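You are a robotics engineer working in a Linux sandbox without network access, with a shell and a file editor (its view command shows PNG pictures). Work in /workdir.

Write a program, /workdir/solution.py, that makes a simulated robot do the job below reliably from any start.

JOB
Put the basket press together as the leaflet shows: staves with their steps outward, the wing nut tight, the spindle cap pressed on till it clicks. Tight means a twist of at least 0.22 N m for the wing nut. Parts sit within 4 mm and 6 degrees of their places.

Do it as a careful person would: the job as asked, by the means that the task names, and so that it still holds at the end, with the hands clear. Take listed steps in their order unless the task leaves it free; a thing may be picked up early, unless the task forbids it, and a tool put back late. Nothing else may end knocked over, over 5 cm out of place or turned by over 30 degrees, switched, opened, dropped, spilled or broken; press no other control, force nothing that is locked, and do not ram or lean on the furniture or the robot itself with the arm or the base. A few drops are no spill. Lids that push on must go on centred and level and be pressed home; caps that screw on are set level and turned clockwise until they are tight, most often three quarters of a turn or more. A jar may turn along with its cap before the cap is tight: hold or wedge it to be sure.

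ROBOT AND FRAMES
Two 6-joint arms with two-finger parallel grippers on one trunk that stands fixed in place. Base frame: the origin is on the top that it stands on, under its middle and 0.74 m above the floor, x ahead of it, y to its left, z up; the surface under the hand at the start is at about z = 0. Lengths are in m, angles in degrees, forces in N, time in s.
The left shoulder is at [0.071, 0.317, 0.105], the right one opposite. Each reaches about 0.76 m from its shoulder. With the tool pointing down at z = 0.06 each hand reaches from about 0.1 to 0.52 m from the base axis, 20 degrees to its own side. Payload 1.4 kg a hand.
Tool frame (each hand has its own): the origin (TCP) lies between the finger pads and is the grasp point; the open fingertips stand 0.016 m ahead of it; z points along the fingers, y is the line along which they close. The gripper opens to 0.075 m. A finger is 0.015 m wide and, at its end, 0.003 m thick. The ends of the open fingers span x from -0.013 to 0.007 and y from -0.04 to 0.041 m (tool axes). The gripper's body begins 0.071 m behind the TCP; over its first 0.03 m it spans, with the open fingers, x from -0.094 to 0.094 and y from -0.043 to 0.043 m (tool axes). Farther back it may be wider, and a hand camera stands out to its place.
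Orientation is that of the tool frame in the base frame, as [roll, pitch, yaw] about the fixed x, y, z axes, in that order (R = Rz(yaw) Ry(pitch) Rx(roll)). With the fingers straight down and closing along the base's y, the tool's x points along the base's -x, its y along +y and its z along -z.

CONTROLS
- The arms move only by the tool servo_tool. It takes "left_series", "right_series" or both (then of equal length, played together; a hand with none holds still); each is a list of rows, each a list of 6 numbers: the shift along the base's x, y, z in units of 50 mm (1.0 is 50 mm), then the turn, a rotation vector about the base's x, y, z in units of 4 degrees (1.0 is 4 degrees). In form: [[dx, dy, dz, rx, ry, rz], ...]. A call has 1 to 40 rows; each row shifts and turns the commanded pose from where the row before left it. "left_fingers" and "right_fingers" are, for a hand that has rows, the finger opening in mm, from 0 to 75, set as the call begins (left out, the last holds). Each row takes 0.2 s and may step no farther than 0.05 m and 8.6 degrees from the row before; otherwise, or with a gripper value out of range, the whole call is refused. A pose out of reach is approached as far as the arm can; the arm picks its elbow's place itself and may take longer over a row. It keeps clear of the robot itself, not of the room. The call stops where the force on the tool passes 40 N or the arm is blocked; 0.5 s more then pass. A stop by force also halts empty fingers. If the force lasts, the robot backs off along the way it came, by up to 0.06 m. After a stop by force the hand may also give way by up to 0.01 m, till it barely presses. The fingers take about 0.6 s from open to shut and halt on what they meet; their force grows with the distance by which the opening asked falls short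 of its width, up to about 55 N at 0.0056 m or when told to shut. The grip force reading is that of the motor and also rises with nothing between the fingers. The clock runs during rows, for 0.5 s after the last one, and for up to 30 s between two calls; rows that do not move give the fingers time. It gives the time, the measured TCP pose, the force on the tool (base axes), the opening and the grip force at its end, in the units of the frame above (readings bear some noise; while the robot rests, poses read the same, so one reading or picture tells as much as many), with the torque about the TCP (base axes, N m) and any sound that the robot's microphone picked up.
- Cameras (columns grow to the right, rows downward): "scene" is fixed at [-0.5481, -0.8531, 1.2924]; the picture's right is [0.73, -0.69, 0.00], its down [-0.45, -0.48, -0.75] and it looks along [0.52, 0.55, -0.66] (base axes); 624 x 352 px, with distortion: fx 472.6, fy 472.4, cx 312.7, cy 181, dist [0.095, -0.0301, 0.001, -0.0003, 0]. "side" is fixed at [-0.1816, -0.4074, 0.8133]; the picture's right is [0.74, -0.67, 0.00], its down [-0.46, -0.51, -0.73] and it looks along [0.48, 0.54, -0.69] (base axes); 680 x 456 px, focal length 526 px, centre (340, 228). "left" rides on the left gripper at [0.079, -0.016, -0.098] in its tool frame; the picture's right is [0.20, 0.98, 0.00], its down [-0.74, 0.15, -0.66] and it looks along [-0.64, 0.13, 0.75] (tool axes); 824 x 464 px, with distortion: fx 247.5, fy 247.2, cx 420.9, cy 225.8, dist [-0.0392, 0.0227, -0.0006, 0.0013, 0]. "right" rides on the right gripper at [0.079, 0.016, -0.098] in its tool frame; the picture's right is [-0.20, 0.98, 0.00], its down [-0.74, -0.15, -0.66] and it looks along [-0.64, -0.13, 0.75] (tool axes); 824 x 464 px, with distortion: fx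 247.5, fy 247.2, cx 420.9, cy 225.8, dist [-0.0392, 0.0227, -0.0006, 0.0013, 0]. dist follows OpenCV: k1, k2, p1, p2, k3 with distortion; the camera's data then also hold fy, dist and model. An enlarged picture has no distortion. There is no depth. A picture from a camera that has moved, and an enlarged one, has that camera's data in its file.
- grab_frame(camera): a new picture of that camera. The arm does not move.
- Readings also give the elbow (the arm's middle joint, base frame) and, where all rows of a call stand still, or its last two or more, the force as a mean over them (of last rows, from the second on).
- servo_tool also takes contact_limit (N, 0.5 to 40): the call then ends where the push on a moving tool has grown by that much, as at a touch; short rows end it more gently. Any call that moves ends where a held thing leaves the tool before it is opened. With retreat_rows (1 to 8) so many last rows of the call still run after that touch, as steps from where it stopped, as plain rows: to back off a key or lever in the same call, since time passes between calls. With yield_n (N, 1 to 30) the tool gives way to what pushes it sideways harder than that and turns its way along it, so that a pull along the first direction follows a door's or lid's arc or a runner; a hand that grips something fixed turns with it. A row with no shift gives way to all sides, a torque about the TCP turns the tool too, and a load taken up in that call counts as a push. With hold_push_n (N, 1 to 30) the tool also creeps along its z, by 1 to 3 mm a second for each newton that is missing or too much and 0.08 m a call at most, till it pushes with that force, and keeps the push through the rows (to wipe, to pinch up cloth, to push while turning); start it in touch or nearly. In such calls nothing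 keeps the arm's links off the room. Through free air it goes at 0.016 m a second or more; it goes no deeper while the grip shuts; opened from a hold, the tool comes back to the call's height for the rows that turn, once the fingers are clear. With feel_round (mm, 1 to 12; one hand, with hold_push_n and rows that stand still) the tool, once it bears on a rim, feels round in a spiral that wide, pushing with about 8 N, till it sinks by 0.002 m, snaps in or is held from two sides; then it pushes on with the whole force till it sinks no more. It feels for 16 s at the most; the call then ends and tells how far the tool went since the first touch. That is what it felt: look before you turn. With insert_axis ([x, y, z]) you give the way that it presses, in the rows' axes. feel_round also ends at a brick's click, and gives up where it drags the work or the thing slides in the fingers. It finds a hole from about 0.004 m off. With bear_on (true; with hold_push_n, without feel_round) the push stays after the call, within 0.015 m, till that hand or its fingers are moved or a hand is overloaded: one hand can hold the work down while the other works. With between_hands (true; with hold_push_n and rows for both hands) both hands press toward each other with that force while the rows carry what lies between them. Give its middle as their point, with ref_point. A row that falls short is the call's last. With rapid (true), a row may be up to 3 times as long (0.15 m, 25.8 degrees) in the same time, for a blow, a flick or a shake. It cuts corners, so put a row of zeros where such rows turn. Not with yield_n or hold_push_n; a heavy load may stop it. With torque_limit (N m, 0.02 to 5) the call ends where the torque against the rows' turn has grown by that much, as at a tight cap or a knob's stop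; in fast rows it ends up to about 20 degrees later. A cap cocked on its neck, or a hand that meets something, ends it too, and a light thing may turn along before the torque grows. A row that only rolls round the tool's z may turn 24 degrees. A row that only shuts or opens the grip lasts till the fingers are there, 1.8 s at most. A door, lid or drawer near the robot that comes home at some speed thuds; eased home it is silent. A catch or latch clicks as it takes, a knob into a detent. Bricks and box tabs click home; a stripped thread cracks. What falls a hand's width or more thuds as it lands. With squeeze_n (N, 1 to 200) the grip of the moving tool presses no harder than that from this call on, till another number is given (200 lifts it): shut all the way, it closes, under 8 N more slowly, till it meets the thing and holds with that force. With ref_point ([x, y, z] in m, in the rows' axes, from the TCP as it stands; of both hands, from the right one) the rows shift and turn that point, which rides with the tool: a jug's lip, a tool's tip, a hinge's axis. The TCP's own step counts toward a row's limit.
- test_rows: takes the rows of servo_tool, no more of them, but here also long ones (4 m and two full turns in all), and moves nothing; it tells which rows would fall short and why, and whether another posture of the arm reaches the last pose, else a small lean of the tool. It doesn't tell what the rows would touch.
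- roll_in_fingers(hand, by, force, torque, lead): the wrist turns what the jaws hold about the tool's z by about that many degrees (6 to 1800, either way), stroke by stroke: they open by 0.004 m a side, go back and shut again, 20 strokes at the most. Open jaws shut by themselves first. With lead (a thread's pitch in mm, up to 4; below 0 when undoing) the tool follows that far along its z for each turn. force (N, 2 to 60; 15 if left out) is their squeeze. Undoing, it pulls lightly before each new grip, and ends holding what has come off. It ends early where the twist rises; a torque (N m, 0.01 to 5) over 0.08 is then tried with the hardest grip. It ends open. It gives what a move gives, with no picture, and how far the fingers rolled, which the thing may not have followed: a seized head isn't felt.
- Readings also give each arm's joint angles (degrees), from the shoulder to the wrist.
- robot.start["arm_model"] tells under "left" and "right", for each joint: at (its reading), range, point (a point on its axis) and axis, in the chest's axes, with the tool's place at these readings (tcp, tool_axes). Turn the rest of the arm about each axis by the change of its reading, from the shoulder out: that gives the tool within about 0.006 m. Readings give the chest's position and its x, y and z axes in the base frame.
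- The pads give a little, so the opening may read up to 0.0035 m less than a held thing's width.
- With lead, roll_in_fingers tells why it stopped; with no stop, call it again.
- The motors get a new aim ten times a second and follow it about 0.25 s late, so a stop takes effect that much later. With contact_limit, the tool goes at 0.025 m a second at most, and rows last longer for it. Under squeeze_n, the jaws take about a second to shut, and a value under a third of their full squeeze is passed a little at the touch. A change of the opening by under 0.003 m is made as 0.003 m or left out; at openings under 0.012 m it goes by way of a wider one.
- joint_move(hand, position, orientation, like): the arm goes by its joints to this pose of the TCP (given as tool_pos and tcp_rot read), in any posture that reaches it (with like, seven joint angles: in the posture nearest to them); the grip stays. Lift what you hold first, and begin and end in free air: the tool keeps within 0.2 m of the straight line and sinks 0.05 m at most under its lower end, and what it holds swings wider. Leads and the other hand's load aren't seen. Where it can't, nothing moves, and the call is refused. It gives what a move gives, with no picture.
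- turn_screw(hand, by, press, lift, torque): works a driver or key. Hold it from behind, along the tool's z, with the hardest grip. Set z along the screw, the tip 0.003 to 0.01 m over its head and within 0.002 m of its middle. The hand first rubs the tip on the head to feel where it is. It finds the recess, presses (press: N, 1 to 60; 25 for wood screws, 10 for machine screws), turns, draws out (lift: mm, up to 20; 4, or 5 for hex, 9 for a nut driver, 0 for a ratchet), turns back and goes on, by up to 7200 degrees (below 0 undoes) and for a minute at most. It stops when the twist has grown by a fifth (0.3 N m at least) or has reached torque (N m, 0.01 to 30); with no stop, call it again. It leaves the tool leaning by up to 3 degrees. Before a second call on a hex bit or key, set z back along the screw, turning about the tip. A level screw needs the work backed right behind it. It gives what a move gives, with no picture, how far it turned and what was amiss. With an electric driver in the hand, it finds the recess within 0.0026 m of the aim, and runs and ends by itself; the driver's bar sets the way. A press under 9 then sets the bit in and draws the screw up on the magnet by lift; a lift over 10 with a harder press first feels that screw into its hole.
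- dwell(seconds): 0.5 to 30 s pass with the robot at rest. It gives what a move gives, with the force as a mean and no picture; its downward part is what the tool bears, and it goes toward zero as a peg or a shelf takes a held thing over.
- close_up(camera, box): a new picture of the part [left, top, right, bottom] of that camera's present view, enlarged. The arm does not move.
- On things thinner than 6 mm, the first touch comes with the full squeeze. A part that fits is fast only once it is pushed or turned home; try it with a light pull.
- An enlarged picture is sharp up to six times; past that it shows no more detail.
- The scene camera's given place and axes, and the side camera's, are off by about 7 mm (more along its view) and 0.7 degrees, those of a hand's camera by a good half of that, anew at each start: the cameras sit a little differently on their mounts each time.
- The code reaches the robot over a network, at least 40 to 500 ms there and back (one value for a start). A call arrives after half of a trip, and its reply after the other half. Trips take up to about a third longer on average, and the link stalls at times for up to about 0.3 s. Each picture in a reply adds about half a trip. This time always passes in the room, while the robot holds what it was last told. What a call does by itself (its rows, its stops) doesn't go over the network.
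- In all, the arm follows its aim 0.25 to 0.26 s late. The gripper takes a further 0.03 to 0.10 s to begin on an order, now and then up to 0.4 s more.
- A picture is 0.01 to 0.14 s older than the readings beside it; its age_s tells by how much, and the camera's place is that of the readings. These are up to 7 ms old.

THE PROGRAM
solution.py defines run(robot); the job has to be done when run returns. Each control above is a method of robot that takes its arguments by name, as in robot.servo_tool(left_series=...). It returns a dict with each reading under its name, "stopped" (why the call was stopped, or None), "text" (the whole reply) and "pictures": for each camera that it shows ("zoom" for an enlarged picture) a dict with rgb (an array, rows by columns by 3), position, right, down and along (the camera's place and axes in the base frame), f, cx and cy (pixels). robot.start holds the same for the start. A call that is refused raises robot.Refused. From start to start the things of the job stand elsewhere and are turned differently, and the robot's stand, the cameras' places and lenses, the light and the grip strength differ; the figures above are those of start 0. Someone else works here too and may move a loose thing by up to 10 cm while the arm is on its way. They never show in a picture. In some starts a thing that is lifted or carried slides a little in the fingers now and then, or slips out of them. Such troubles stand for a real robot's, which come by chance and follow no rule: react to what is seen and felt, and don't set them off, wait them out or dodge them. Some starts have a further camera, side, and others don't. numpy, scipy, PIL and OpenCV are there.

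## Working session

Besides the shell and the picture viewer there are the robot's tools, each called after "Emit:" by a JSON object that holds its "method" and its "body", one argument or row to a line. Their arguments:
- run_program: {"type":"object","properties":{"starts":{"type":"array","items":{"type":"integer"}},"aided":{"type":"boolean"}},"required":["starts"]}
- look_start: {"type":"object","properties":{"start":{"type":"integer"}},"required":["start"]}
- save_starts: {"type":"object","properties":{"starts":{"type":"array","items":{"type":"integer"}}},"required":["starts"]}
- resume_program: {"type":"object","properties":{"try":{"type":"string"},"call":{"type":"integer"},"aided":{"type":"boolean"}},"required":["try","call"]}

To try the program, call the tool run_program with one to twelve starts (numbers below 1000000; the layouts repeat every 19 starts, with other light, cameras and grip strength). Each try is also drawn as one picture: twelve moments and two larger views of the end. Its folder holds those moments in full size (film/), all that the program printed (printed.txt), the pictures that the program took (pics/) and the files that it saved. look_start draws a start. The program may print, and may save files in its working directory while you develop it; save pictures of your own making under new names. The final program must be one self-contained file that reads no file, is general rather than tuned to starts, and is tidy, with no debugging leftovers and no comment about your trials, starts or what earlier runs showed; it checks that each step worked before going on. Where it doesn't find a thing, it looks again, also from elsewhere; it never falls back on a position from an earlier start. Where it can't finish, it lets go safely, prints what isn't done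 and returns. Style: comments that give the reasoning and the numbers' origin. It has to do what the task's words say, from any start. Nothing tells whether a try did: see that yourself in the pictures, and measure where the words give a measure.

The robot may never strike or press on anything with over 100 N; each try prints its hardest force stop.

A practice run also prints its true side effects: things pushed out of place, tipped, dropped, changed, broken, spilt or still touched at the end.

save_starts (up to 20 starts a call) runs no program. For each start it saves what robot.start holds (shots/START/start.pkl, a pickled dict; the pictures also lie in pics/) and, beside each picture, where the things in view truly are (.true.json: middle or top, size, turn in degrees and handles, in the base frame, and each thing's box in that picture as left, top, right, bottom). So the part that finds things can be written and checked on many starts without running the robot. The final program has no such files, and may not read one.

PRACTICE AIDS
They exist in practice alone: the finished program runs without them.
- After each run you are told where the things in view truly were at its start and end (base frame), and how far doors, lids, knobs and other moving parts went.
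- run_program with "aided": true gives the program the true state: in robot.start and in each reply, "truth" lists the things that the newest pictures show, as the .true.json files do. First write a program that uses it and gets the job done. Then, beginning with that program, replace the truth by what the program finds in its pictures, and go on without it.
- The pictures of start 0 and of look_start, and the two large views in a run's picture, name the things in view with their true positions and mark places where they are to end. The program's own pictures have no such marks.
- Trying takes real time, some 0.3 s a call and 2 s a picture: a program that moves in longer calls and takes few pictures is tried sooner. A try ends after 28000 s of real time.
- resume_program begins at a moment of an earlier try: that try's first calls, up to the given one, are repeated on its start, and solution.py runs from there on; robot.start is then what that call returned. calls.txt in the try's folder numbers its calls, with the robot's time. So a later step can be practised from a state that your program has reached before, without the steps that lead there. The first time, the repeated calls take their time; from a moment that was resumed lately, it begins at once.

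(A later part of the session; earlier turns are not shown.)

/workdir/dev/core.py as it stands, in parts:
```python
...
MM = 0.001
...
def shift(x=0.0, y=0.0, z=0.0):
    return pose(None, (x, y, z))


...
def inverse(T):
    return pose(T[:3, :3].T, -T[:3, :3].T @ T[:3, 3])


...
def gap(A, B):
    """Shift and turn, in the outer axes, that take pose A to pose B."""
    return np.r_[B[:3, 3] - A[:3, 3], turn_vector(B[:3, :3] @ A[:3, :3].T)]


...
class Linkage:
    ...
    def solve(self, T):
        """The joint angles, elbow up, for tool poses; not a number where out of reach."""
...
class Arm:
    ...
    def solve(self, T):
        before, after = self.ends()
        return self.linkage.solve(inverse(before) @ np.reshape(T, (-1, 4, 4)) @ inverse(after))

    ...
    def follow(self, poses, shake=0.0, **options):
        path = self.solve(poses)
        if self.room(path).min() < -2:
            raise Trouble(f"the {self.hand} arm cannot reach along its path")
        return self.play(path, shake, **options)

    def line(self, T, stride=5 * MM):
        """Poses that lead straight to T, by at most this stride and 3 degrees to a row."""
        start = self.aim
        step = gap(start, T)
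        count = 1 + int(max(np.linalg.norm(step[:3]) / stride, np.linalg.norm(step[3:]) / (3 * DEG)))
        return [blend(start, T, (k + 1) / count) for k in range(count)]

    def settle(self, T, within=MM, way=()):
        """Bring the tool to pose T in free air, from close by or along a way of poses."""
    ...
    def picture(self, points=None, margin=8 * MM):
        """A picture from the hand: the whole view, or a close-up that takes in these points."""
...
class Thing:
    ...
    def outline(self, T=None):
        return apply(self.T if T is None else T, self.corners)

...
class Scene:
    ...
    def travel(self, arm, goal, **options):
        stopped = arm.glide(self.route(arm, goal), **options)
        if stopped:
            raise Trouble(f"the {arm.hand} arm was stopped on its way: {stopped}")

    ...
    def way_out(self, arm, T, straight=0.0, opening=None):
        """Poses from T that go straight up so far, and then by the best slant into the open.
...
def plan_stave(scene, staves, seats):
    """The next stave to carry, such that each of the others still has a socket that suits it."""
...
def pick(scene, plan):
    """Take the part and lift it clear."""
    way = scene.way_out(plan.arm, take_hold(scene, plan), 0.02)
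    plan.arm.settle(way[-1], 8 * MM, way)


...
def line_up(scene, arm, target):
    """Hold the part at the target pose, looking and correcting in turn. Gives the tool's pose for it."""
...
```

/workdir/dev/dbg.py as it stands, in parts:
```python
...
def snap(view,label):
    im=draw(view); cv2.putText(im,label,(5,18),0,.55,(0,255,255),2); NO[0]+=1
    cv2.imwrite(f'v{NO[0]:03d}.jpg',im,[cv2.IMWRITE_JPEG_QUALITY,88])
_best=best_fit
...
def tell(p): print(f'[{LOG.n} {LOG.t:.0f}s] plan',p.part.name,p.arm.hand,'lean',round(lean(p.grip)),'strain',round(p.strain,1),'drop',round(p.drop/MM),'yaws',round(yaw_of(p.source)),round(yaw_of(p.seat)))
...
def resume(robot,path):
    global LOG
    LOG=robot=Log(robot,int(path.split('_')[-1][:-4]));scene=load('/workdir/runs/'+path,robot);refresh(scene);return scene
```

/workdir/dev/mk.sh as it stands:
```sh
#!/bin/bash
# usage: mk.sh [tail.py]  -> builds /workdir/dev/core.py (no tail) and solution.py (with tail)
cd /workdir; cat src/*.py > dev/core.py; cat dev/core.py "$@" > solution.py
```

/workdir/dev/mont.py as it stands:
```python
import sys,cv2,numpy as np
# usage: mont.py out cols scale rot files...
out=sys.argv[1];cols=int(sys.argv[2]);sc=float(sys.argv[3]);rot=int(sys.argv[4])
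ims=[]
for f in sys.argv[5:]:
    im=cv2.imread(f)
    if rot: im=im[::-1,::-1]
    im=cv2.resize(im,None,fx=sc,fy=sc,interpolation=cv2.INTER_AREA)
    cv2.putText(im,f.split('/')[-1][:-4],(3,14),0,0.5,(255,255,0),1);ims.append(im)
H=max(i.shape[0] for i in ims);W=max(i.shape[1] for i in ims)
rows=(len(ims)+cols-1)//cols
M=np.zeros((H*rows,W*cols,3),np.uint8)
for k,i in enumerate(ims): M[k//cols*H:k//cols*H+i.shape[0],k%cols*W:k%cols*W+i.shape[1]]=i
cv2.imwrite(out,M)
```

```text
                                      ~~~~~~~~~~~^^^^^^^^^^^^^^^^^^^^^^^^^
  File "solution.py", line 31, in turn_vector
    return Rotation.from_matrix(R[:3, :3]).as_rotvec()
           ~~~~~~~~~~~~~~~~~~~~^^^^^^^^^^^
  File "scipy/spatial/transform/_rotation.pyx", line 1159, in scipy.spatial.transform._rotation.Rotation.from_matrix
numpy.linalg.LinAlgError: SVD did not converge

start 9: the program ran to its end; ended at 2377 s after 1064 calls; force stops 0; side effects: none; picture: runs/028_start9/film.png
truly, at the start (base frame, m): drain plate middle [0.356, -0.211, 0.011], turned -92.0 degrees; beech stave middle [0.31, 0.557, 0.053], turned 90.0 degrees; beech stave middle [0.31, 0.495, 0.053], turned 90.0 degrees; beech stave middle [0.31, 0.433, 0.053], turned 90.0 degrees; beech stave middle [0.31, 0.371, 0.053], turned 90.0 degrees; beech stave middle [0.387, 0.557, 0.053], turned -90.0 degrees; beech stave middle [0.387, 0.495, 0.053], turned -90.0 degrees; beech stave middle [0.387, 0.433, 0.053], turned -90.0 degrees; beech stave middle [0.386, 0.371, 0.053], turned -90.0 degrees; wide hoop middle [0.198, 0.02, 0.007], turned -76.0 degrees; narrow hoop middle [0.425, -0.007, 0.007], turned -55.0 degrees; press plate middle [0.511, -0.208, 0.044], turned -86.0 degrees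; thrust collar middle [0.198, 0.18, 0.005], turned -94.0 degrees; wing nut middle [0.186, 0.309, 0.013], turned -76.0 degrees; spindle cap middle [0.228, 0.477, 0.011], turned -93.0 degrees; stave holder middle [0.348, 0.464, 0.01], turned -90.0 degrees
truly, at the end (base frame, m): drain plate middle [0.35, 0.15, 0.047], turned -104.0 degrees; beech stave middle [0.35, 0.202, 0.084], turned -1.0 degrees; beech stave middle [0.402, 0.15, 0.084], turned -90.0 degrees; beech stave middle [0.313, 0.187, 0.084], turned 45.0 degrees; beech stave middle [0.387, 0.187, 0.084], turned -45.0 degrees; beech stave middle [0.313, 0.113, 0.083], turned 135.0 degrees; beech stave middle [0.35, 0.098, 0.084], turned -179.0 degrees; beech stave middle [0.387, 0.113, 0.084], turned -135.0 degrees; beech stave middle [0.297, 0.15, 0.083], turned 90.0 degrees; wide hoop middle [0.349, 0.15, 0.075], turned -89.0 degrees; narrow hoop middle [0.425, -0.007, 0.007], turned -55.0 degrees; press plate middle [0.351, 0.15, 0.102], turned -19.0 degrees; thrust collar middle [0.351, 0.15, 0.151], turned -93.0 degrees; wing nut middle [0.35, 0.15, 0.168], turned -146.0 degrees; spindle cap middle [0.35, 0.15, 0.189], turned -78.0 degrees; stave holder middle [0.347, 0.464, 0.01], turned -90.0 degrees
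.07  0.03 -0.01  0.03  0.05  0.01] 23.2
  wind 89 [ 0.02  0.06  0.08 -0.02  0.08  0.05  0.06  0.02  0.02] 57.4
  wind 94 [ 0.04  0.07  0.04  0.03  0.03 -0.    0.05 -0.03  0.06  0.06] 23.2
  wind 70 [ 0.04  0.04  0.05 -0.01  0.07  0.22  0.62] 57.4
  gripped wing nut 23.8 [ 0.37 -0.72  0.49 -0.12 -0.14 -0.06]
  wind 15 [0.14 0.11 0.11 0.21 0.07 0.13 0.02 0.27 0.25 0.76] 23.8
nut [ -2.56  -1.28 155.43  -0.52   0.28  34.27]
saved s14 1022
[1022 2285s] plan spindle cap left lean 30 strain 1.0 drop 0 yaws -21 -6
  gripped spindle cap 16.8 [ 0.26  0.08  0.36  0.09 -0.09  0.14]
  look 0.69 0.51 hand [ 0.25 -0.14  0.67  0.14 -0.06 -0.04] load [ 0.36  0.67 -0.73  0.74 -0.67  0.  ]
  error [ -1.78  -2.76 -18.21  -0.31   0.81   0.  ]
  look 0.65 0.79 hand [-0.35 -0.76  0.37  0.05 -0.04 -0.01] load [-0.03  0.   -0.1  -0.11  0.72  0.  ]
  error [-0.79  0.68 -0.62 -0.04 -0.51  0.  ]
  look 0.67 0.82 hand [-0.41 -0.27  0.44  0.   -0.05  0.  ] load [ 0.03 -0.02  0.04 -0.02 -0.32 -0.  ]
  error [-0.21 -1.3  -0.3   0.09  0.62 -0.  ]
  look 0.66 0.82 hand [-0.42 -0.72  0.45  0.08 -0.05 -0.02] load [-0.2   0.02  0.15  0.2  -0.56 -0.  ]
  error [ 0.16  0.48 -0.5   0.02  0.37  0.  ]
  down 8.0 [ 0.43 -0.72 -0.49 -0.04 -0.06  0.04] [ 0.3  0.6 -0.4]
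  down 16.0 [ 0.29 -0.46  0.02 -0.1  -0.25  0.25] [0.4 0.3 0.9]
  down 18.3 [ 0.12 -0.43  2.14 -0.27 -0.63  0.11] [-1.1  0.8  0.6]
  left -1.6
  press 3 [0.7 0.3 1.9] False
  press 6 [ 1.3 -0.3  6.6] False
  press 9 [-0.2 -0.8  8.5] False
  press 12 [-0.1  0.1 11.8] False
  press 15 [ 0.5 -0.9 15.1] False
  press 18 [ 1.  -0.4 17.7] False
  [1052] text: heard: snap
  press 21 [-0.2 -0.4 19.3] True
  placed [-2.09  0.44 -1.87  0.37 -0.57  0.  ]
saved s15 1058




























































































































































































































































































































































































































































































































































































































































































































 ['noplan10', '12:lose on the thrust collar', '12:nnot reach along its path', 'click True']

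start 10: the program ran to its end; ended at 2468 s after 1121 calls; force stops 0; side effects: none; picture: runs/028_start10/film.png
truly, at the start (base frame, m): drain plate middle [0.306, -0.219, 0.011], turned -92.0 degrees; beech stave middle [0.459, 0.47, 0.053], turned 66.0 degrees; beech stave middle [0.434, 0.413, 0.053], turned 66.0 degrees; beech stave middle [0.409, 0.357, 0.053], turned 66.0 degrees; beech stave middle [0.385, 0.299, 0.054], turned 66.0 degrees; beech stave middle [0.529, 0.439, 0.053], turned -114.0 degrees; beech stave middle [0.504, 0.383, 0.053], turned -114.0 degrees; beech stave middle [0.48, 0.326, 0.053], turned -114.0 degrees; beech stave middle [0.455, 0.269, 0.053], turned -114.0 degrees; wide hoop middle [0.208, 0.003, 0.007], turned -120.0 degrees; narrow hoop middle [0.465, -0.067, 0.007], turned -76.0 degrees; press plate middle [0.406, -0.214, 0.044], turned -85.0 degrees; thrust collar middle [0.144, 0.258, 0.005], turned -65.0 degrees; wing nut middle [0.172, 0.373, 0.013], turned -90.0 degrees; spindle cap middle [0.161, 0.469, 0.011], turned -105.0 degrees; tea light middle [0.41, -0.59, 0.028], turned 114.0 degrees
truly, at the end (base frame, m): drain plate middle [0.35, 0.151, 0.047], turned 74.0 degrees; beech stave middle [0.35, 0.203, 0.083], turned 0.0 degrees; beech stave middle [0.313, 0.187, 0.083], turned 45.0 degrees; beech stave middle [0.387, 0.187, 0.083], turned -45.0 degrees; beech stave middle [0.402, 0.15, 0.083], turned -90.0 degrees; beech stave middle [0.387, 0.114, 0.084], turned -135.0 degrees; beech stave middle [0.298, 0.15, 0.084], turned 91.0 degrees; beech stave middle [0.314, 0.114, 0.084], turned 135.0 degrees; beech stave middle [0.35, 0.099, 0.084], turned 180.0 degrees;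 wide hoop middle [0.351, 0.151, 0.075], turned -90.0 degrees; narrow hoop middle [0.351, 0.151, 0.111], turned -90.0 degrees; press plate middle [0.35, 0.149, 0.102], turned -19.0 degrees; thrust collar middle [0.35, 0.151, 0.151], turned 115.0 degrees; wing nut middle [0.35, 0.15, 0.168], turned 132.0 degrees; spindle cap middle [0.35, 0.15, 0.189], turned -125.0 degrees; stave holder middle [0.454, 0.371, 0.01], turned -114.0 degrees
 0.04  0.03  0.01  0.06  0.04  0.03  0.03  0.06] 23.4
  wind 91 [ 0.03  0.04  0.05  0.01  0.06  0.07 -0.02  0.07  0.07  0.01] 57.4
  wind 92 [ 0.02  0.07  0.02  0.06 -0.03  0.05  0.02  0.04  0.06  0.03] 23.4
  wind 91 [ 0.07  0.04  0.07  0.05 -0.01  0.05  0.06  0.01  0.01  0.05] 57.4
  wind 60 [-0.    0.09  0.05  0.09  0.09  0.24] 23.4
  gripped wing nut 23.8 [-0.85 -0.8  -0.55  0.09  0.37 -0.26]
  wind 24 [0.18 0.18 0.12 0.15 0.15 0.12 0.21 0.12 0.22 0.28 0.21 0.25 0.39 0.51 0.56 0.67] 23.8
nut [ -1.01  -0.61 156.26  -0.4    1.35 -47.28]
saved s14 1079
[1079 2374s] plan spindle cap left lean 30 strain 0.9 drop 0 yaws -9 -30
  gripped spindle cap 16.4 [ 0.78 -0.13 -0.76  0.04  0.07 -0.18]
  look 0.7 0.7 hand [-0.47  0.6  -0.46 -0.06 -0.12  0.01] load [ 0.62  0.6   0.65  0.41  0.18 -0.  ]
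  error [ -0.85   0.3  -19.15  -0.47  -0.16   0.  ]
  look 0.69 0.78 hand [-0.01  0.52  0.01 -0.02 -0.01  0.  ] load [-0.19  0.02  0.14  0.14 -0.39 -0.  ]
  error [0.35 0.67 1.04 0.04 0.43 0.  ]
  look 0.68 0.76 hand [ 0.02  0.4  -0.03 -0.01 -0.   -0.  ] load [ 0.09  0.01 -0.08  0.    0.28  0.  ]
  error [ 0.44  0.27 -0.18 -0.25 -0.3   0.  ]
  look 0.67 0.76 hand [-0.09 -0.37  0.1   0.06 -0.02 -0.01] load [-0.19 -0.01  0.13  0.04 -0.28 -0.  ]
  error [-0.31  0.71 -0.33  0.26  0.2   0.  ]
  down 8.0 [-0.75  0.67  0.71 -0.01 -0.11  0.2 ] [ 0.3 -0.5 -0.3]
  down 16.0 [-0.02  0.45  1.59 -0.24  0.02  0.25] [-0.3 -0.3 -0.6]
  down 18.9 [-0.52 -0.41  4.22 -0.32 -0.5   0.14] [0.3 0.2 1. ]
  left -0.1
  press 3 [ 0.5 -0.2  2. ] False
  press 6 [0.8 0.  5.8] False
  press 9 [-0.2  0.6  7.2] False
  press 12 [-0.2  0.1  9.6] False
  [1109] text: heard: snap
  press 15 [-0.3 -1.  11.8] True
  placed [-1.73 -0.04 -0.63  0.06 -0.63  0.  ]
saved s15 1115




























































































































































































































































































































































































































































































































































































































































































































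 ['0:nnot reach along its path', 'click True']

start 14: the program crashed; ended at 1011 s after 364 calls; force stops 0; side effects: pressoir stave7 is still touched; picture: runs/028_start14/film.png
truly, at the start (base frame, m): drain plate middle [0.148, -0.177, 0.011], turned -119.0 degrees; beech stave middle [0.407, 0.564, 0.053], turned 60.0 degrees; beech stave middle [0.377, 0.51, 0.053], turned 60.0 degrees; beech stave middle [0.346, 0.456, 0.053], turned 60.0 degrees; beech stave middle [0.315, 0.402, 0.053], turned 60.0 degrees; beech stave middle [0.474, 0.526, 0.053], turned -120.0 degrees; beech stave middle [0.443, 0.472, 0.053], turned -120.0 degrees; beech stave middle [0.413, 0.418, 0.053], turned -120.0 degrees; beech stave middle [0.382, 0.364, 0.053], turned -120.0 degrees; wide hoop middle [0.153, 0.043, 0.007], turned -88.0 degrees; narrow hoop middle [0.431, -0.006, 0.007], turned -68.0 degrees; press plate middle [0.393, -0.212, 0.044], turned -106.0 degrees; thrust collar middle [0.316, 0.301, 0.005], turned -64.0 degrees; wing nut middle [0.144, 0.324, 0.013], turned -102.0 degrees; spindle cap middle [0.186, 0.512, 0.011], turned -96.0 degrees; stave holder middle [0.395, 0.464, 0.01], turned -120.0 degrees
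truly, at the end (base frame, m): drain plate middle [0.35, 0.15, 0.047], turned 73.0 degrees; beech stave middle [0.407, 0.564, 0.053], turned 60.0 degrees; beech stave middle [0.376, 0.51, 0.053], turned 60.0 degrees; beech stave middle [0.322, 0.267, 0.007], turned 85.0 degrees; beech stave middle [0.35, 0.203, 0.083], turned 0.0 degrees; beech stave middle [0.474, 0.525, 0.053], turned -120.0 degrees; beech stave middle [0.284, 0.119, 0.05], turned -152.0 degrees; beech stave middle [0.349, 0.099, 0.084], turned -180.0 degrees; beech stave middle [0.313, 0.113, 0.083], turned 135.0 degrees; wide hoop middle [0.153, 0.043, 0.007], turned -88.0 degrees; narrow hoop middle [0.431, -0.006, 0.007], turned -68.0 degrees; press plate middle [0.393, -0.212, 0.044], turned -106.0 degrees; thrust collar middle [0.316, 0.301, 0.005], turned -64.0 degrees; wing nut middle [0.144, 0.324, 0.013], turned -102.0 degrees; spindle cap middle [0.186, 0.512, 0.011], turned -96.0 degrees; tea light middle [0.31, -0.59, 0.028], turned 153.0 degrees
^^^^^^^^^^^^^^^^^^^^^^^^^^^^^^^^^^^
  File "solution.py", line 948, in settle
    stopped = self.follow([*way] + [T] * (len(FADE) + 1), np.r_[np.ones(len(way)), FADE, 0])
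  File "solution.py", line 935, in follow
    return self.play(path, shake, **options)
           ~~~~~~~~~^^^^^^^^^^^^^^^^^^^^^^^^
  File "solution.py", line 897, in play
    self.take_readings(self.robot.servo_tool(**self.rows(commands[first:first + 40]), **options))
                       ~~~~~~~~~~~~~~~~~~~~~^^^^^^^^^^^^^^^^^^^^^^^^^^^^^^^^^^^^^^^^^^^^^^^^^^^^
  File "solution.py", line 1925, in g
    r=f(**k)
  File "solution.py", line 1838, in f
    r=getattr(s.r,name)(**k); s.n+=1; s.t=r.get('time_s',s.t); s.last=r
           ~~~~~~~~~~~~^^
Refused: row 1 steps farther than a row can; nothing moved

During handling of the above exception, another exception occurred:

Traceback (most recent call last):
  File "solution.py", line 1987, in run
    res.append(f'{n}:{str(e)[-25:]}');save(scene,'fail');bail(scene);reseed(scene,robot)
                                                         ~~~~^^^^^^^
  File "solution.py", line 1955, in bail
    arm.held=None;arm.grip(min(arm.opening+.012,.075));arm.follow(scene.way_out(arm,arm.T,.01));scene.park(arm)
                                                       ~~~~~~~~~~^^^^^^^^^^^^^^^^^^^^^^^^^^^^^^
  File "solution.py", line 935, in follow
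    return self.play(path, shake, **options)
           ~~~~~~~~~^^^^^^^^^^^^^^^^^^^^^^^^
  File "solution.py", line 897, in play
    self.take_readings(self.robot.servo_tool(**self.rows(commands[first:first + 40]), **options))
                       ~~~~~~~~~~~~~~~~~~~~~^^^^^^^^^^^^^^^^^^^^^^^^^^^^^^^^^^^^^^^^^^^^^^^^^^^^
  File "solution.py", line 1925, in g
    r=f(**k)
  File "solution.py", line 1838, in f
    r=getattr(s.r,name)(**k); s.n+=1; s.t=r.get('time_s',s.t); s.last=r
Refused: row 1 steps farther than a row can; nothing moved

start 17: the program ran to its end; ended at 2141 s after 1084 calls; force stops 0; side effects: none; picture: runs/028_start17/film.png
truly, at the start (base frame, m): drain plate middle [0.312, -0.225, 0.011], turned -94.0 degrees; beech stave middle [0.313, 0.491, 0.053], turned 108.0 degrees; beech stave middle [0.333, 0.432, 0.053], turned 108.0 degrees; beech stave middle [0.352, 0.373, 0.053], turned 108.0 degrees; beech stave middle [0.371, 0.314, 0.053], turned 108.0 degrees; beech stave middle [0.386, 0.515, 0.053], turned -72.0 degrees; beech stave middle [0.406, 0.456, 0.053], turned -72.0 degrees; beech stave middle [0.425, 0.397, 0.053], turned -72.0 degrees; beech stave middle [0.444, 0.338, 0.053], turned -72.0 degrees; wide hoop middle [0.174, -0.004, 0.007], turned -107.0 degrees; narrow hoop middle [0.418, -0.001, 0.007], turned -72.0 degrees; press plate middle [0.454, -0.246, 0.044], turned -90.0 degrees; thrust collar middle [0.143, 0.227, 0.005], turned -56.0 degrees; wing nut middle [0.25, 0.431, 0.013], turned -103.0 degrees; spindle cap middle [0.199, 0.503, 0.011], turned -98.0 degrees; stave holder middle [0.379, 0.415, 0.01], turned -72.0 degrees
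truly, at the end (base frame, m): drain plate middle [0.35, 0.149, 0.047], turned 58.0 degrees; beech stave middle [0.35, 0.202, 0.084], turned 0.0 degrees; beech stave middle [0.314, 0.187, 0.084], turned 45.0 degrees; beech stave middle [0.298, 0.15, 0.084], turned 91.0 degrees; beech stave middle [0.35, 0.099, 0.084], turned -180.0 degrees; beech stave middle [0.314, 0.114, 0.084], turned 135.0 degrees; beech stave middle [0.386, 0.114, 0.084], turned -135.0 degrees; beech stave middle [0.387, 0.187, 0.084], turned -45.0 degrees; beech stave middle [0.402, 0.15, 0.084], turned -90.0 degrees; wide hoop middle [0.174, -0.004, 0.007], turned -107.0 degrees; narrow hoop middle [0.35, 0.152, 0.111], turned -89.0 degrees; press plate middle [0.35, 0.151, 0.102], turned -79.0 degrees; thrust collar middle [0.143, 0.227, 0.005], turned -56.0 degrees; wing nut middle [0.35, 0.15, 0.169], turned 150.0 degrees; spindle cap middle [0.35, 0.15, 0.189], turned 113.0 degrees; stave holder middle [0.379, 0.414, 0.01], turned -72.0 degrees
06 0.07 0.07 0.   0.04 0.06 0.07 0.08] 57.4
  wind 50 [0.07 0.05 0.19 0.18 0.28] 23.2
  gripped wing nut 23.8 [-0.57 -0.28 -0.11 -0.07  0.08 -0.08]
  wind 15 [0.49 0.49 0.42 0.42 0.42 0.39 0.35 0.31 0.31 0.91] 23.8
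nut [ -2.28  -0.04 156.38  -0.51   0.8  -29.83]
saved s14 1044
[1044 2059s] plan spindle cap left lean 30 strain 0.9 drop 0 yaws 118 -30
  gripped spindle cap 16.9 [-0.99 -0.2   0.34  0.12  0.17  0.21]
  look 0.72 0.61 hand [ 0.12  1.09 -0.15 -0.1  -0.03  0.02] load [-0.23  0.31  0.46  0.23 -0.37 -0.  ]
  error [ -1.82  -3.19 -20.9    0.2    0.78   0.  ]
  look 0.72 0.67 hand [-0.02  0.81  0.02 -0.03 -0.01  0.  ] load [-0.44 -0.06  0.29 -0.08 -0.59 -0.  ]
  error [ 0.59  0.22  0.06  0.36  0.39 -0.  ]
  look 0.72 0.7 hand [-0.16  0.3   0.16 -0.06 -0.02  0.01] load [ 0.05  0.02 -0.05 -0.13  0.18 -0.  ]
  error [-0.34  0.95 -0.09 -0.01 -0.04 -0.  ]
  look 0.72 0.66 hand [-0.03  0.29  0.03  0.23 -0.03 -0.06] load [-0.14 -0.03  0.11 -0.06 -0.14 -0.  ]
  error [ 0.29 -0.11 -0.25  0.29 -0.03  0.  ]
  down 8.0 [ 0.47 -0.22 -0.08 -0.25  0.24  0.05] [-0.7  0.  -0.9]
  down 16.0 [ 0.14 -0.37  1.89 -0.4  -0.26  0.14] [0.5 0.2 0.8]
  down 18.5 [ 0.31  0.14  4.34 -0.42 -0.61  0.14] [-0.4 -0.1  1.4]
  left 0.4
  press 3 [ 0.2 -0.1  2.5] False
  press 6 [ 0.9 -0.4  6.2] False
  press 9 [ 0.5 -1.2  8.7] False
  press 12 [-1.3 -0.2 10.2] False
  press 15 [ 0.1 -0.4 14. ] False
  press 18 [ 0.   0.3 17.9] False
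  press 21 [ 0.2  0.1 19.5] False
  [1072] text: heard: snap
  press 24 [ 1.  -0.3 20.6] True
  placed [-0.98 -0.78 -0.43  0.1  -0.03  0.  ]
saved s15 1078




























































































































































































































































































































































































































































































































































































































































































































 ['0:e is now the measured one', '9:hing beside the wide hoop', '9:hing beside the wide hoop', '11:s not go down to its seat', 'noplan11', '12: beside the thrust collar', '12: beside the thrust collar', 'click True']
```

```bash
cd /workdir/runs; for s in 1 2 3 4 5 6 7 8 9 10 14 17; do echo "== $s"; grep -E 'text:|stopped:|JUMP|TROUBLE|^Refused|NO PLAN' 028_start$s/printed.txt | grep -v 'tea light' | grep -v 'snap' | cut -c1-175 | awk '{k=$0; sub(/^ *\[[^]]*\]/,"",k); gsub(/[0-9.]+/,"",k); if(k!=p) print; p=k}' | head -12; done
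```

```text
== 1
  [955] TROUBLE no hand can take the wing nut by its hub
Refused: row 1 steps farther than a row can; nothing moved
== 2
  [77] TROUBLE the left arm cannot reach along its path
== 3
NO PLAN 10
  [512 1385s] JUMP wing nut [146. 322.  13.] [206. 282.  13.] -88.0 0
  [513] text: left hand out of reach, approached as far as the arm can: row 8 (row 8: the arm would meet the robot's body; short by 0.01 m and 1.0 degrees)
  [513] TROUBLE the hand met something beside the wing nut
  [515] text: left hand out of reach, approached as far as the arm can: row 3 (row 3: the arm would meet the robot's body; short by 0.004 m and 0.0 degrees)
  [613] TROUBLE the wing nut does not go down to its seat
== 4
== 5
  [386] text: right hand out of reach, approached as far as the arm can: row 4 (row 4: the arm would meet the robot's body; short by 0.009 m and 1.0 degrees)
  [386] TROUBLE the hand met something beside the wide hoop
  [401] text: right hand out of reach, approached as far as the arm can: row 4 (row 4: the arm would meet the robot's body; short by 0.008 m and 1.0 degrees)
  [401] TROUBLE the hand met something beside the wide hoop
  [964] TROUBLE no hand can take the wing nut by its hub
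Refused: row 1 steps farther than a row can; nothing moved
== 6
  [316] TROUBLE the stave does not go down to its seat
Refused: row 1 steps farther than a row can; nothing moved
  [358] stopped: stopped in row 6 (left hand): the force on the tool passed its limit at 47 N (the readings are from after the stop); the commanded pose is now the measured on
  [358] TROUBLE the left arm was stopped on its way: stopped in row 6 (left hand): the force on the tool passed its limit at 47 N (the readings are from after the stop); the c
  [407] stopped: stopped in row 13 (left hand): the arm was blocked; the commanded pose is now the measured one
  [488] stopped: stopped in row 13 (left hand): the held thing left the tool; the commanded pose is now the measured one
Refused: row 1 steps farther than a row can; nothing moved
NO PLAN 7
  [504] stopped: stopped in row 10 (right hand): the held thing left the tool; the commanded pose is now the measured one
  [572] TROUBLE the wide hoop does not go down to its seat
  [776] TROUBLE the press plate does not go down to its seat
NO PLAN 11
== 7
  [273] TROUBLE the stave does not go down to its seat
  [301] stopped: stopped in row 3 (left hand): the force on the tool passed its limit at 44 N (the readings are from after the stop); the commanded pose is now the measured on
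Refused: row 1 steps farther than a row can; nothing moved
  [331] text: heard: thud
NO PLAN 7
  [536] TROUBLE the narrow hoop does not go down to its seat
NO PLAN 10
  [594] text: left hand out of reach, approached as far as the arm can: row 4 (row 4: the arm would meet the robot's body; short by 0.009 m and 1.0 degrees)
  [594] TROUBLE the hand met something beside the thrust collar
  [608] text: left hand out of reach, approached as far as the arm can: row 4 (row 4: the arm would meet the robot's body; short by 0.011 m and 1.0 degrees)
  [608] TROUBLE the hand met something beside the thrust collar
  [624] text: left hand out of reach, approached as far as the arm can: row 12 (row 12: the arm would meet the robot's body; short by 0.004 m and 1.0 degrees)
== 8
  [78 170s] JUMP drain plate [ 305. -211.   11.] [ 270. -151.   11.] -69.0 0
  [84] TROUBLE the fingers did not close on the drain plate
== 9
NO PLAN 10
  [494 1238s] JUMP thrust collar [198. 180.   5.] [148. 175.   5.] -98.0 0
  [501] TROUBLE the fingers did not close on the thrust collar
  [529] TROUBLE the right arm cannot reach along its path
== 10
  [74] TROUBLE the left arm cannot reach along its path
== 14
  [186] TROUBLE the stave does not go down to its seat
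Refused: row 1 steps farther than a row can; nothing moved
== 17
  [153] stopped: stopped in row 6 (left hand): the held thing left the tool; the commanded pose is now the measured one
  [153] TROUBLE the left arm was stopped on its way: stopped in row 6 (left hand): the held thing left the tool; the commanded pose is now the measured one
  [415] text: right hand out of reach, approached as far as the arm can: row 3 (row 3: the arm would meet the robot's body; short by 0.004 m and 1.0 degrees)
  [415] TROUBLE the hand met something beside the wide hoop
  [429] text: right hand out of reach, approached as far as the arm can: row 3 (row 3: the arm would meet the robot's body; short by 0.004 m and 1.0 degrees)
  [429] TROUBLE the hand met something beside the wide hoop
  [552] TROUBLE the press plate does not go down to its seat
NO PLAN 11
  [566] text: right hand out of reach, approached as far as the arm can: row 7 (row 7: the arm would meet the robot's body; short by 0.007 m and 1.0 degrees)
  [566] TROUBLE the hand met something beside the thrust collar
  [583] text: right hand out of reach, approached as far as the arm can: row 7 (row 7: the arm would meet the robot's body; short by 0.008 m and 1.0 degrees)
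  [583] TROUBLE the hand met something beside the thrust collar
```

```bash
cd /workdir/runs; f(){ awk -v a="$2" -v n=$3 'index($0,a)==1 && !d {d=1} d && c<n {print; c++}' 028_start$1/printed.txt | cut -c1-${4:-135}; }; grep -E '^\[.*plan|placed' 028_start14/printed.txt | cut -c1-100 | head -8; echo; awk '/plan stave/{b=""} {b=b"\n"$0} /TROUBLE the stave does not/{print b; exit}' 028_start14/printed.txt | grep -v feel | cut -c1-125 | head -30
```

```text
[76 172s] plan drain plate left lean -38 strain 3.7 drop 10 yaws 25 -150
  placed [-0.6  -1.12  1.58  0.03 -0.32  0.  ]
[120 293s] plan stave left lean 30 strain 0.6 drop 0 yaws 150 90
[194 509s] plan stave left lean 30 strain 0.6 drop 0 yaws 150 90
  placed None
[232 626s] plan stave left lean 30 strain 0.6 drop 0 yaws -30 -135
[306 843s] plan stave left lean 30 strain 0.6 drop 0 yaws -30 -90
  placed [-0.15 -1.39  0.45 -0.21  0.12 -0.21]


[120 293s] plan stave left lean 30 strain 0.6 drop 0 yaws 150 90
  gripped stave 7.5 [ 0.59  0.22  0.69  0.12 -0.19 -0.13]
  look 0.58 0.57 hand [-0.35  1.23  0.24  0.05  0.03 -0.26] load [-0.93  1.57 -0.67  0.17  0.51 -0.04]
  error [  0.78  -1.97 -24.14   0.99   0.4   -0.78]
  look 0.59 0.57 hand [-0.23  0.49  0.44  0.14  0.26 -0.12] load [-0.05  0.14  0.44 -0.27 -0.06 -0.03]
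  error [-0.4   0.63 -0.39 -0.18  0.16  0.33]
  down 8.0 [ 1.59 -0.61  4.54 -0.17 -0.75 -0.05] [-1.1 -0.9  1.1]
  left 15.4
  look 0.6 0.58 hand [-0.33 -0.51 -0.33  0.24  0.17  0.23] load [-0.02 -0.12  0.03  0.01 -0.    0.01]
  error [ 0.76 -0.39 -0.14 -0.19  0.05  0.52]
  down 8.0 [ 2.32 -0.89  4.97 -0.5  -1.02  0.05] [ 0.5 -0.4  0.5]
  left 16.3
  look 0.61 0.57 hand [-0.02 -0.57 -0.01  0.21  0.21  0.04] load [ 0.   -0.04  0.06 -0.01  0.01 -0.03]
  error [ 0.29 -0.41  1.21  0.15  0.01  0.13]
  down 8.0 [ 1.84 -0.93  4.72 -0.58 -0.79  0.09] [ 0.2  0.3 -0.5]
  left 15.8
  look 0.59 0.57 hand [-0.13 -0.51 -0.06  0.31  0.22  0.07] load [-0.06 -0.02  0.01  0.    0.04  0.02]
  error [ 1.63 -1.18  0.71  0.09 -0.2   0.08]
  look 0.6 0.57 hand [-0.09 -0.23  0.14  0.19  0.16 -0.05] load [ 0.02 -0.03 -0.   -0.   -0.02  0.01]
  error [ 0.24 -0.42  0.21  0.11  0.05 -0.04]
  down 8.0 [ 1.73 -0.49  4.61 -0.37 -0.94  0.17] [-1.1  0.5 -0.1]
  left 15.7
  look 0.6 0.58 hand [-0.17 -0.51  0.08  0.14  0.17  0.03] load [-0.02 -0.07  0.    0.03  0.04 -0.04]
  error [ 0.52 -2.2   0.21 -0.36 -0.16  0.38]
  look 0.6 0.57 hand [ 0.11 -0.33  0.14  0.24  0.22  0.02] load [ 0.01  0.05  0.04 -0.01 -0.02 -0.01]
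  error [ 0.62 -1.02  0.07 -0.13 -0.11  0.04]
  look 0.6 0.57 hand [-0.14  0.7   0.47  0.16  0.26 -0.18] load [-0.02 -0.07  0.04 -0.03 -0.02  0.05]
  error [ 0.49 -0.78 -0.21 -0.03 -0.02 -0.18]
  down 8.0 [ 2.81 -0.66  4.15 -0.41 -0.86  0.31] [-0.8  0.   1.3]
```

```bash
cd /workdir/runs; for s in 6 7; do awk '/plan stave/{b=""} {b=b"\n"$0} /TROUBLE the stave does not/{print b; exit}' 028_start$s/printed.txt | grep -v feel | cut -c1-125 | head -20; done; awk '/plan drain/{b=""} {b=b"\n"$0} /^TRUTH/{print b; exit}' 028_start17/printed.txt | cut -c1-125; grep JUMP 028_start17/printed.txt | grep -v tea; grep -o "(' plate', [^)]*)" 028_start17/printed.txt | head -2
```

```text
[239 545s] plan stave left lean 25 strain 1.3 drop 0 yaws -8 -90
  gripped stave 7.2 [ 0.8   0.15  0.43 -0.09 -0.19 -0.1 ]
  look 0.66 0.66 hand [-0.86  1.09 -1.76  0.17 -0.3  -0.24] load [-1.79 -0.76 -0.66  0.04  0.65 -1.15]
  error [-12.62  16.08 -46.43   0.52   1.01   0.43]
  look 0.68 0.63 hand [-0.1  -0.19 -1.73  0.33 -0.12 -0.19] load [ 0.02 -0.01  0.05 -0.   -0.01 -0.25]
  error [ 0.96  0.92 -0.55  0.22 -0.1   0.31]
  look 0.68 0.62 hand [-0.58  0.28 -1.9   0.32 -0.08 -0.21] load [ 0.02  0.02 -0.05 -0.07 -0.03 -0.04]
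  error [-0.09 -0.96 -0.66  0.17 -0.08 -0.22]
  down 8.0 [ 1.37 -0.97  5.4  -0.43 -0.78 -0.19] [ 0.5 -1.2  2.2]
  left 16.2
  look 0.68 0.62 hand [ 0.03 -0.69 -2.31  0.39 -0.09 -0.14] load [ 0.01 -0.27  0.1  -0.14  0.01 -0.04]
  error [ 0.61  0.14 -0.42 -0.15 -0.08  0.45]
  down 8.0 [ 0.12 -0.88  5.06 -0.46 -0.55 -0.23] [-1.   0.2  1.9]
  left 16.4
  look 0.68 0.61 hand [ 0.04 -0.57 -2.02  0.39 -0.2  -0.19] load [ 0.01 -0.02  0.04 -0.01  0.   -0.04]
  error [-0.8  -1.08 -0.81 -0.31  0.04  0.36]
  look 0.67 0.62 hand [-0.02 -0.09 -1.76  0.32 -0.05 -0.16] load [ 0.04 -0.02  0.04  0.01 -0.03  0.05]
  error [-0.12 -1.26  0.65 -0.1  -0.23 -0.07]
  look 0.68 0.61 hand [-0.29  0.35 -1.94  0.33 -0.08 -0.21] load [-0.04  0.   -0.04 -0.04  0.   -0.01]

[212 506s] plan stave left lean 30 strain 0.8 drop 0 yaws -1 -180
  gripped stave 7.5 [ 1.27  0.25 -0.21 -0.08 -0.14  0.09]
  look 0.65 0.58 hand [ 0.01 -0.15 -0.13  0.03 -0.13 -0.12] load [-1.16 -2.72  1.58  0.3   0.2  -1.09]
  error [ -2.22  -5.84 -28.61   0.27   0.21   0.1 ]
  look 0.67 0.56 hand [-0.62 -0.59  0.31 -0.   -0.13  0.04] load [ 0.01 -0.05  0.21  0.19  0.03 -0.04]
  error [ 1.03  0.55 -0.54  0.26 -0.05  0.21]
  look 0.67 0.58 hand [-0.7  -0.55  0.3   0.04 -0.12  0.06] load [ 0.    0.05 -0.01  0.02  0.01 -0.01]
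  error [ 0.85  0.16 -0.3  -0.05 -0.21 -0.03]
  down 8.0 [ 0.97 -0.61  5.75 -0.45 -0.86 -0.12] [-0.6 -0.2  2.2]
  left 16.7
  look 0.66 0.56 hand [-0.73 -0.73  0.43  0.   -0.11  0.06] load [ 0.02 -0.3   0.01 -0.19 -0.04 -0.  ]
  error [-0.71  0.03 -0.94 -0.    0.19  0.2 ]
  down 8.0 [ 0.42 -0.59  5.32 -0.47 -1.01 -0.19] [ 0.7 -0.3  3.3]
  left 16.6
  look 0.66 0.57 hand [-1.03 -1.15  0.57  0.12 -0.13  0.18] load [-0.01 -0.18  0.03 -0.11  0.01 -0.01]
  error [-0.26 -0.36 -0.9   0.03  0.25  0.23]
  down 8.0 [ 1.89 -0.66  5.38 -0.39 -0.98 -0.17] [-0.3  0.5  3. ]
  left 16.6
  look 0.67 0.57 hand [-1.26 -1.05  0.8   0.08 -0.1   0.16] load [-0.   -0.09 -0.02 -0.06  0.01 -0.03]

[142 221s] plan drain plate left lean 50 strain 5.1 drop 38 yaws -58 18
  gripped drain plate 22.3 [ 0.45 -0.66 -0.73  0.05 -0.15  0.08]
  [153] stopped: stopped in row 6 (left hand): the held thing left the tool; the commanded pose is now the measured one
  [153] TROUBLE the left arm was stopped on its way: stopped in row 6 (left hand): the held thing left the tool; the commande
saved fail 153
TRUTH [(' plate', [0.31, -0.215, 0.011], -100.0, 0), (' stave', [0.313, 0.491, 0.053], 108.0, 1), (' stave', [0.333, 0.432, 0
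(' plate', [0.31, -0.215, 0.011], -100.0, 0)
(' plate', [0.454, -0.246, 0.044], -90.0, 0)
```

```bash
cd /workdir/runs; for s in 14 6 7; do ls 028_start$s/pics | grep png | awk -F_ '{printf "%s ",$1}' | cut -c1-420; echo; done; grep -A22 -m1 'plan stave' 028_start14/printed.txt | grep -A4 -E 'down' | cut -c1-100 | head -12
```

```text
000 000 000 000 006 010 018 021 022 027 031 035 039 043 046 051 055 059 067 069 070 075 079 082 086 090 093 097 104 120 125 151 157 167 170 177 184 191 193 200 202 204 211 218 220 222 236 237 241 249 254 260 265 277 282 291 295 301 303 310 316 318 325 331 338 340 342 357 358 362 370 373 380 384 390 394 402 407 415 

000 000 000 000 006 010 017 019 020 024 028 033 037 040 044 048 055 057 058 063 067 071 074 078 082 085 093 1000 1002 1004 1007 1016 1020 1022 1026 1034 1036 1038 1045 1047 1049 1052 1069 1070 111 117 144 149 159 165 173 178 187 190 192 200 205 217 219 221 229 234 243 249 256 262 270 274 281 286 296 300 302 308 315 319 324 327 333 339 343 345 351 358 360 372 373 377 387 393 398 404 415 416 420 427 433 438 443 454 459

000 000 000 000 006 010 017 019 020 025 029 033 037 041 045 049 053 056 060 064 072 074 075 080 083 087 091 094 098 102 109 125 128 155 161 174 178 181 183 193 198 209 211 213 221 226 235 241 244 253 258 268 274 276 282 289 295 302 308 315 328 329 333 343 348 351 357 368 369 373 380 390 391 395 404 408 414 418 420 422 429 436 441 448 451 458 465 477 482 509 514 527 532 537 542 605 606 610 623 626 649 654 664 665 669 

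  down 8.0 [ 1.59 -0.61  4.54 -0.17 -0.75 -0.05] [-1.1 -0.9  1.1]
  feel [ 2.9  -1.3   5.37 -0.1  -1.05 -0.3 ] [ 0.7 -0.7  1. ]
  feel [ 3.81 -0.62  5.17 -0.18 -1.15 -0.05] [-0.4  0.9  1.1]
  feel [ 3.51 -1.1   5.37 -0.09 -1.15  0.  ] [ 0.7 -1.3  1.7]
  left 15.4
--
  down 8.0 [ 2.32 -0.89  4.97 -0.5  -1.02  0.05] [ 0.5 -0.4  0.5]
  feel [ 2.22 -1.48  5.49 -0.42 -1.02 -0.2 ] [-0.5  0.2  1.1]
  feel [ 3.52 -1.48  5.89 -0.33 -1.12 -0.05] [0.1 0.3 1.6]
  feel [ 3.53 -1.18  5.78 -0.25 -1.23 -0.2 ] [ 0.1 -0.1  1.6]
  left 16.3
--
```

```bash
cd /workdir; sed -i "s|cv2.imwrite(f'v{NO\[0\]:03d}.jpg'|cv2.imwrite(f'v{LOG.n:04d}_{NO[0]:03d}.jpg'|" dev/dbg.py; cd runs; python3 ../dev/mont.py /workdir/pics/m.png 6 0.26 0 $(for i in 30 32 34 36 38 40; do echo 028_start14/v0$i.jpg; done; for i in 60 64 68 72 76 80; do echo 028_start6/v0$i.jpg; done;  for i in 52 56 60 64 68 72; do echo 028_start7/v0$i.jpg; done)
```

```text
(no output)
```

View /workdir/pics/m.png

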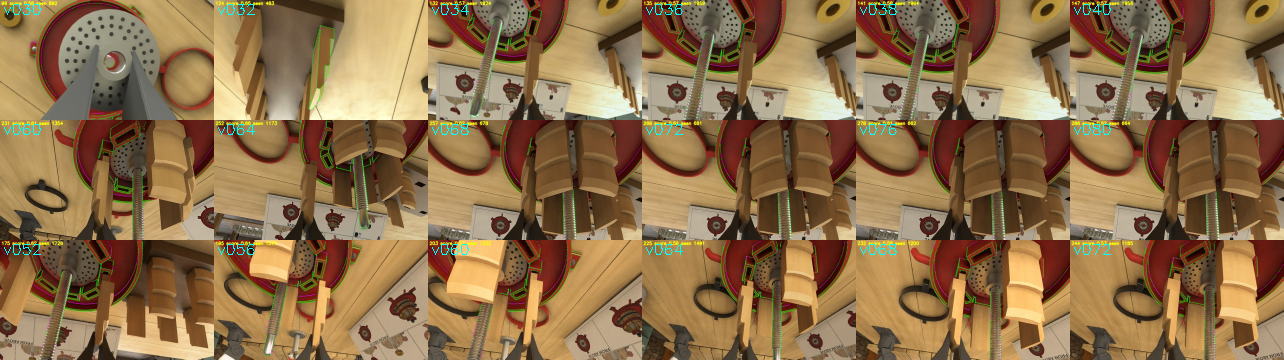

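```bash
cd /workdir/runs; python3 - <<'E'
import cv2,numpy as np
R=[]
for s,i in((14,35),(6,67),(7,67)):
    row=[]
    for k in(i,i+1):
        im=cv2.imread(f'028_start{s}/v{k:03d}.jpg')[40:400,260:520];row.append(cv2.resize(im,None,fx=1.0,fy=1.0,interpolation=cv2.INTER_CUBIC))
    R.append(np.hstack(row))
cv2.imwrite('/workdir/pics/m.png',np.hstack(R))
E
```

```text
(no output)
```

View /workdir/pics/m.png

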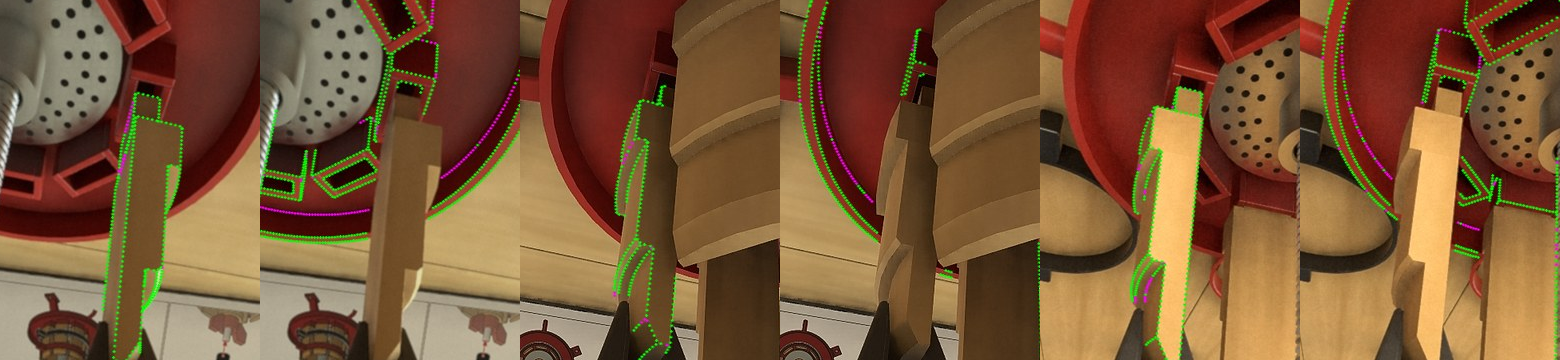

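```bash
cd /workdir; ls runs/028_start14/*.pkl runs/028_start7/state_s[34]* runs/028_start6/state_s[56]*; cat > dev/e16.py <<'E'
def run(robot):
    path=PATH
    scene=resume(robot,path);P=scene.press.T
    for a in scene.arms: a.command=a.command
    plan=plan_stave(scene,scene.loose,scene.seats);tell(plan);pick(scene,plan);arm=plan.arm;part=plan.part
    height=part.entry+3*MM-plan.seat[2,3]
    way=scene.way_out(arm,shift(z=height)@plan.seat@inverse(arm.held[1]));scene.travel(arm,arm.solve(way[-1])[0])
    top=line_up(scene,arm,shift(z=height)@plan.seat)
    pic=arm.picture(part.outline(arm.T@arm.held[1]));print([(t['centre'],t['yaw'],t['tilt']) for t in LOG.last['truth'] if t['name']=='beech stave' and t['centre'][2]>.09])
    pickle.dump((pic,arm.T,arm.held[1],arm.mount,top,plan.seat,arm.opening),open('look.pkl','wb'))
    S=plan.seat[:3,:3]
    for t in(-4.5,-3,-1.5,0,1.5,3,4.5):
        out=f't {t:4.1f}: '
        for r in(-3,-1.5,0,1.5,3):
            T=shift(*S@[r*MM,t*MM,0])@top;arm.settle(T,1*MM,arm.line(T))
            e0=S.T@gap(top@arm.held[1],arm.T@arm.held[1])[:3]/MM
            d=np.minimum(np.arange(1,8),4)*2*MM;arm.follow([shift(z=-x)@T for x in d],np.r_[np.ones(6)*1.2,0])
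            e=S.T@gap(top@arm.held[1],arm.T@arm.held[1])[:3]/MM
            out+=f'({e0[0]:4.1f} {e0[1]:4.1f}>{e[0]:4.1f} {e[1]:4.1f} z{-e[2]:3.1f}) '
            arm.follow(arm.line(shift(z=MM)@T,2*MM)+[shift(z=MM)@T]*2,1.0)
        print(out)
    print(' '*2500,'.')
E
(echo "PATH='028_start14/state_s1_120.pkl'") > dev/path.py; dev/mk.sh dev/dbg.py dev/path.py dev/e16.py
```

```text
runs/028_start14/state_fail_186.pkl
runs/028_start14/state_fail_296.pkl
runs/028_start14/state_fail_361.pkl
runs/028_start14/state_s0_76.pkl
runs/028_start14/state_s1_120.pkl
runs/028_start14/state_s2_232.pkl
runs/028_start14/state_s3_349.pkl
runs/028_start6/state_s5_216.pkl
runs/028_start6/state_s6_239.pkl
runs/028_start7/state_s3_183.pkl
runs/028_start7/state_s4_212.pkl
```

Emit:
{"method": "resume_program", "body": {
  "try": "028_start14",
  "call": 120,
  "aided": true
}}

```text
start 14: the program ran to its end; ended at 749 s after 152 calls; force stops 0; side effects: pressoir stave4 is still touched; picture: runs/029_start14/film.png
truly, at the start (base frame, m): drain plate middle [0.148, -0.177, 0.011], turned -119.0 degrees; beech stave middle [0.407, 0.564, 0.053], turned 60.0 degrees; beech stave middle [0.377, 0.51, 0.053], turned 60.0 degrees; beech stave middle [0.346, 0.456, 0.053], turned 60.0 degrees; beech stave middle [0.315, 0.402, 0.053], turned 60.0 degrees; beech stave middle [0.474, 0.526, 0.053], turned -120.0 degrees; beech stave middle [0.443, 0.472, 0.053], turned -120.0 degrees; beech stave middle [0.413, 0.418, 0.053], turned -120.0 degrees; beech stave middle [0.382, 0.364, 0.053], turned -120.0 degrees; wide hoop middle [0.153, 0.043, 0.007], turned -88.0 degrees; narrow hoop middle [0.431, -0.006, 0.007], turned -68.0 degrees; press plate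 middle [0.393, -0.212, 0.044], turned -106.0 degrees; thrust collar middle [0.316, 0.301, 0.005], turned -64.0 degrees; wing nut middle [0.144, 0.324, 0.013], turned -102.0 degrees; spindle cap middle [0.186, 0.512, 0.011], turned -96.0 degrees; stave holder middle [0.395, 0.464, 0.01], turned -120.0 degrees
truly, at the end (base frame, m): drain plate middle [0.35, 0.15, 0.047], turned 73.0 degrees; beech stave middle [0.407, 0.564, 0.053], turned 60.0 degrees; beech stave middle [0.377, 0.51, 0.053], turned 60.0 degrees; beech stave middle [0.346, 0.456, 0.053], turned 60.0 degrees; beech stave middle [0.344, 0.205, 0.104], turned 0.0 degrees; beech stave middle [0.474, 0.526, 0.053], turned -120.0 degrees; beech stave middle [0.443, 0.472, 0.053], turned -120.0 degrees; beech stave middle [0.413, 0.418, 0.053], turned -120.0 degrees; beech stave middle [0.382, 0.364, 0.053], turned -120.0 degrees; wide hoop middle [0.153, 0.043, 0.007], turned -88.0 degrees; narrow hoop middle [0.431, -0.006, 0.007], turned -68.0 degrees; press plate middle [0.393, -0.212, 0.044], turned -106.0 degrees; thrust collar middle [0.316, 0.301, 0.005], turned -64.0 degrees; wing nut middle [0.144, 0.324, 0.013], turned -102.0 degrees; spindle cap middle [0.186, 0.512, 0.011], turned -96.0 degrees; stave holder middle [0.395, 0.464, 0.01], turned -120.0 degrees
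                                                                                                                                                                                                                                                                                                                                                                                                                                                                                                                                                                                                                                                                                                                                                                                                                                                                                                                                                                                                                                                                                                                                                                                                                                                                                                                                                                                                                                                                                                                                                                                                                                                                                                                                                                                                                                                                                                                                                                                                                                                                                                                                                                                                                                                                                                                                                                                                                                                                                                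                                                                                                  .
```

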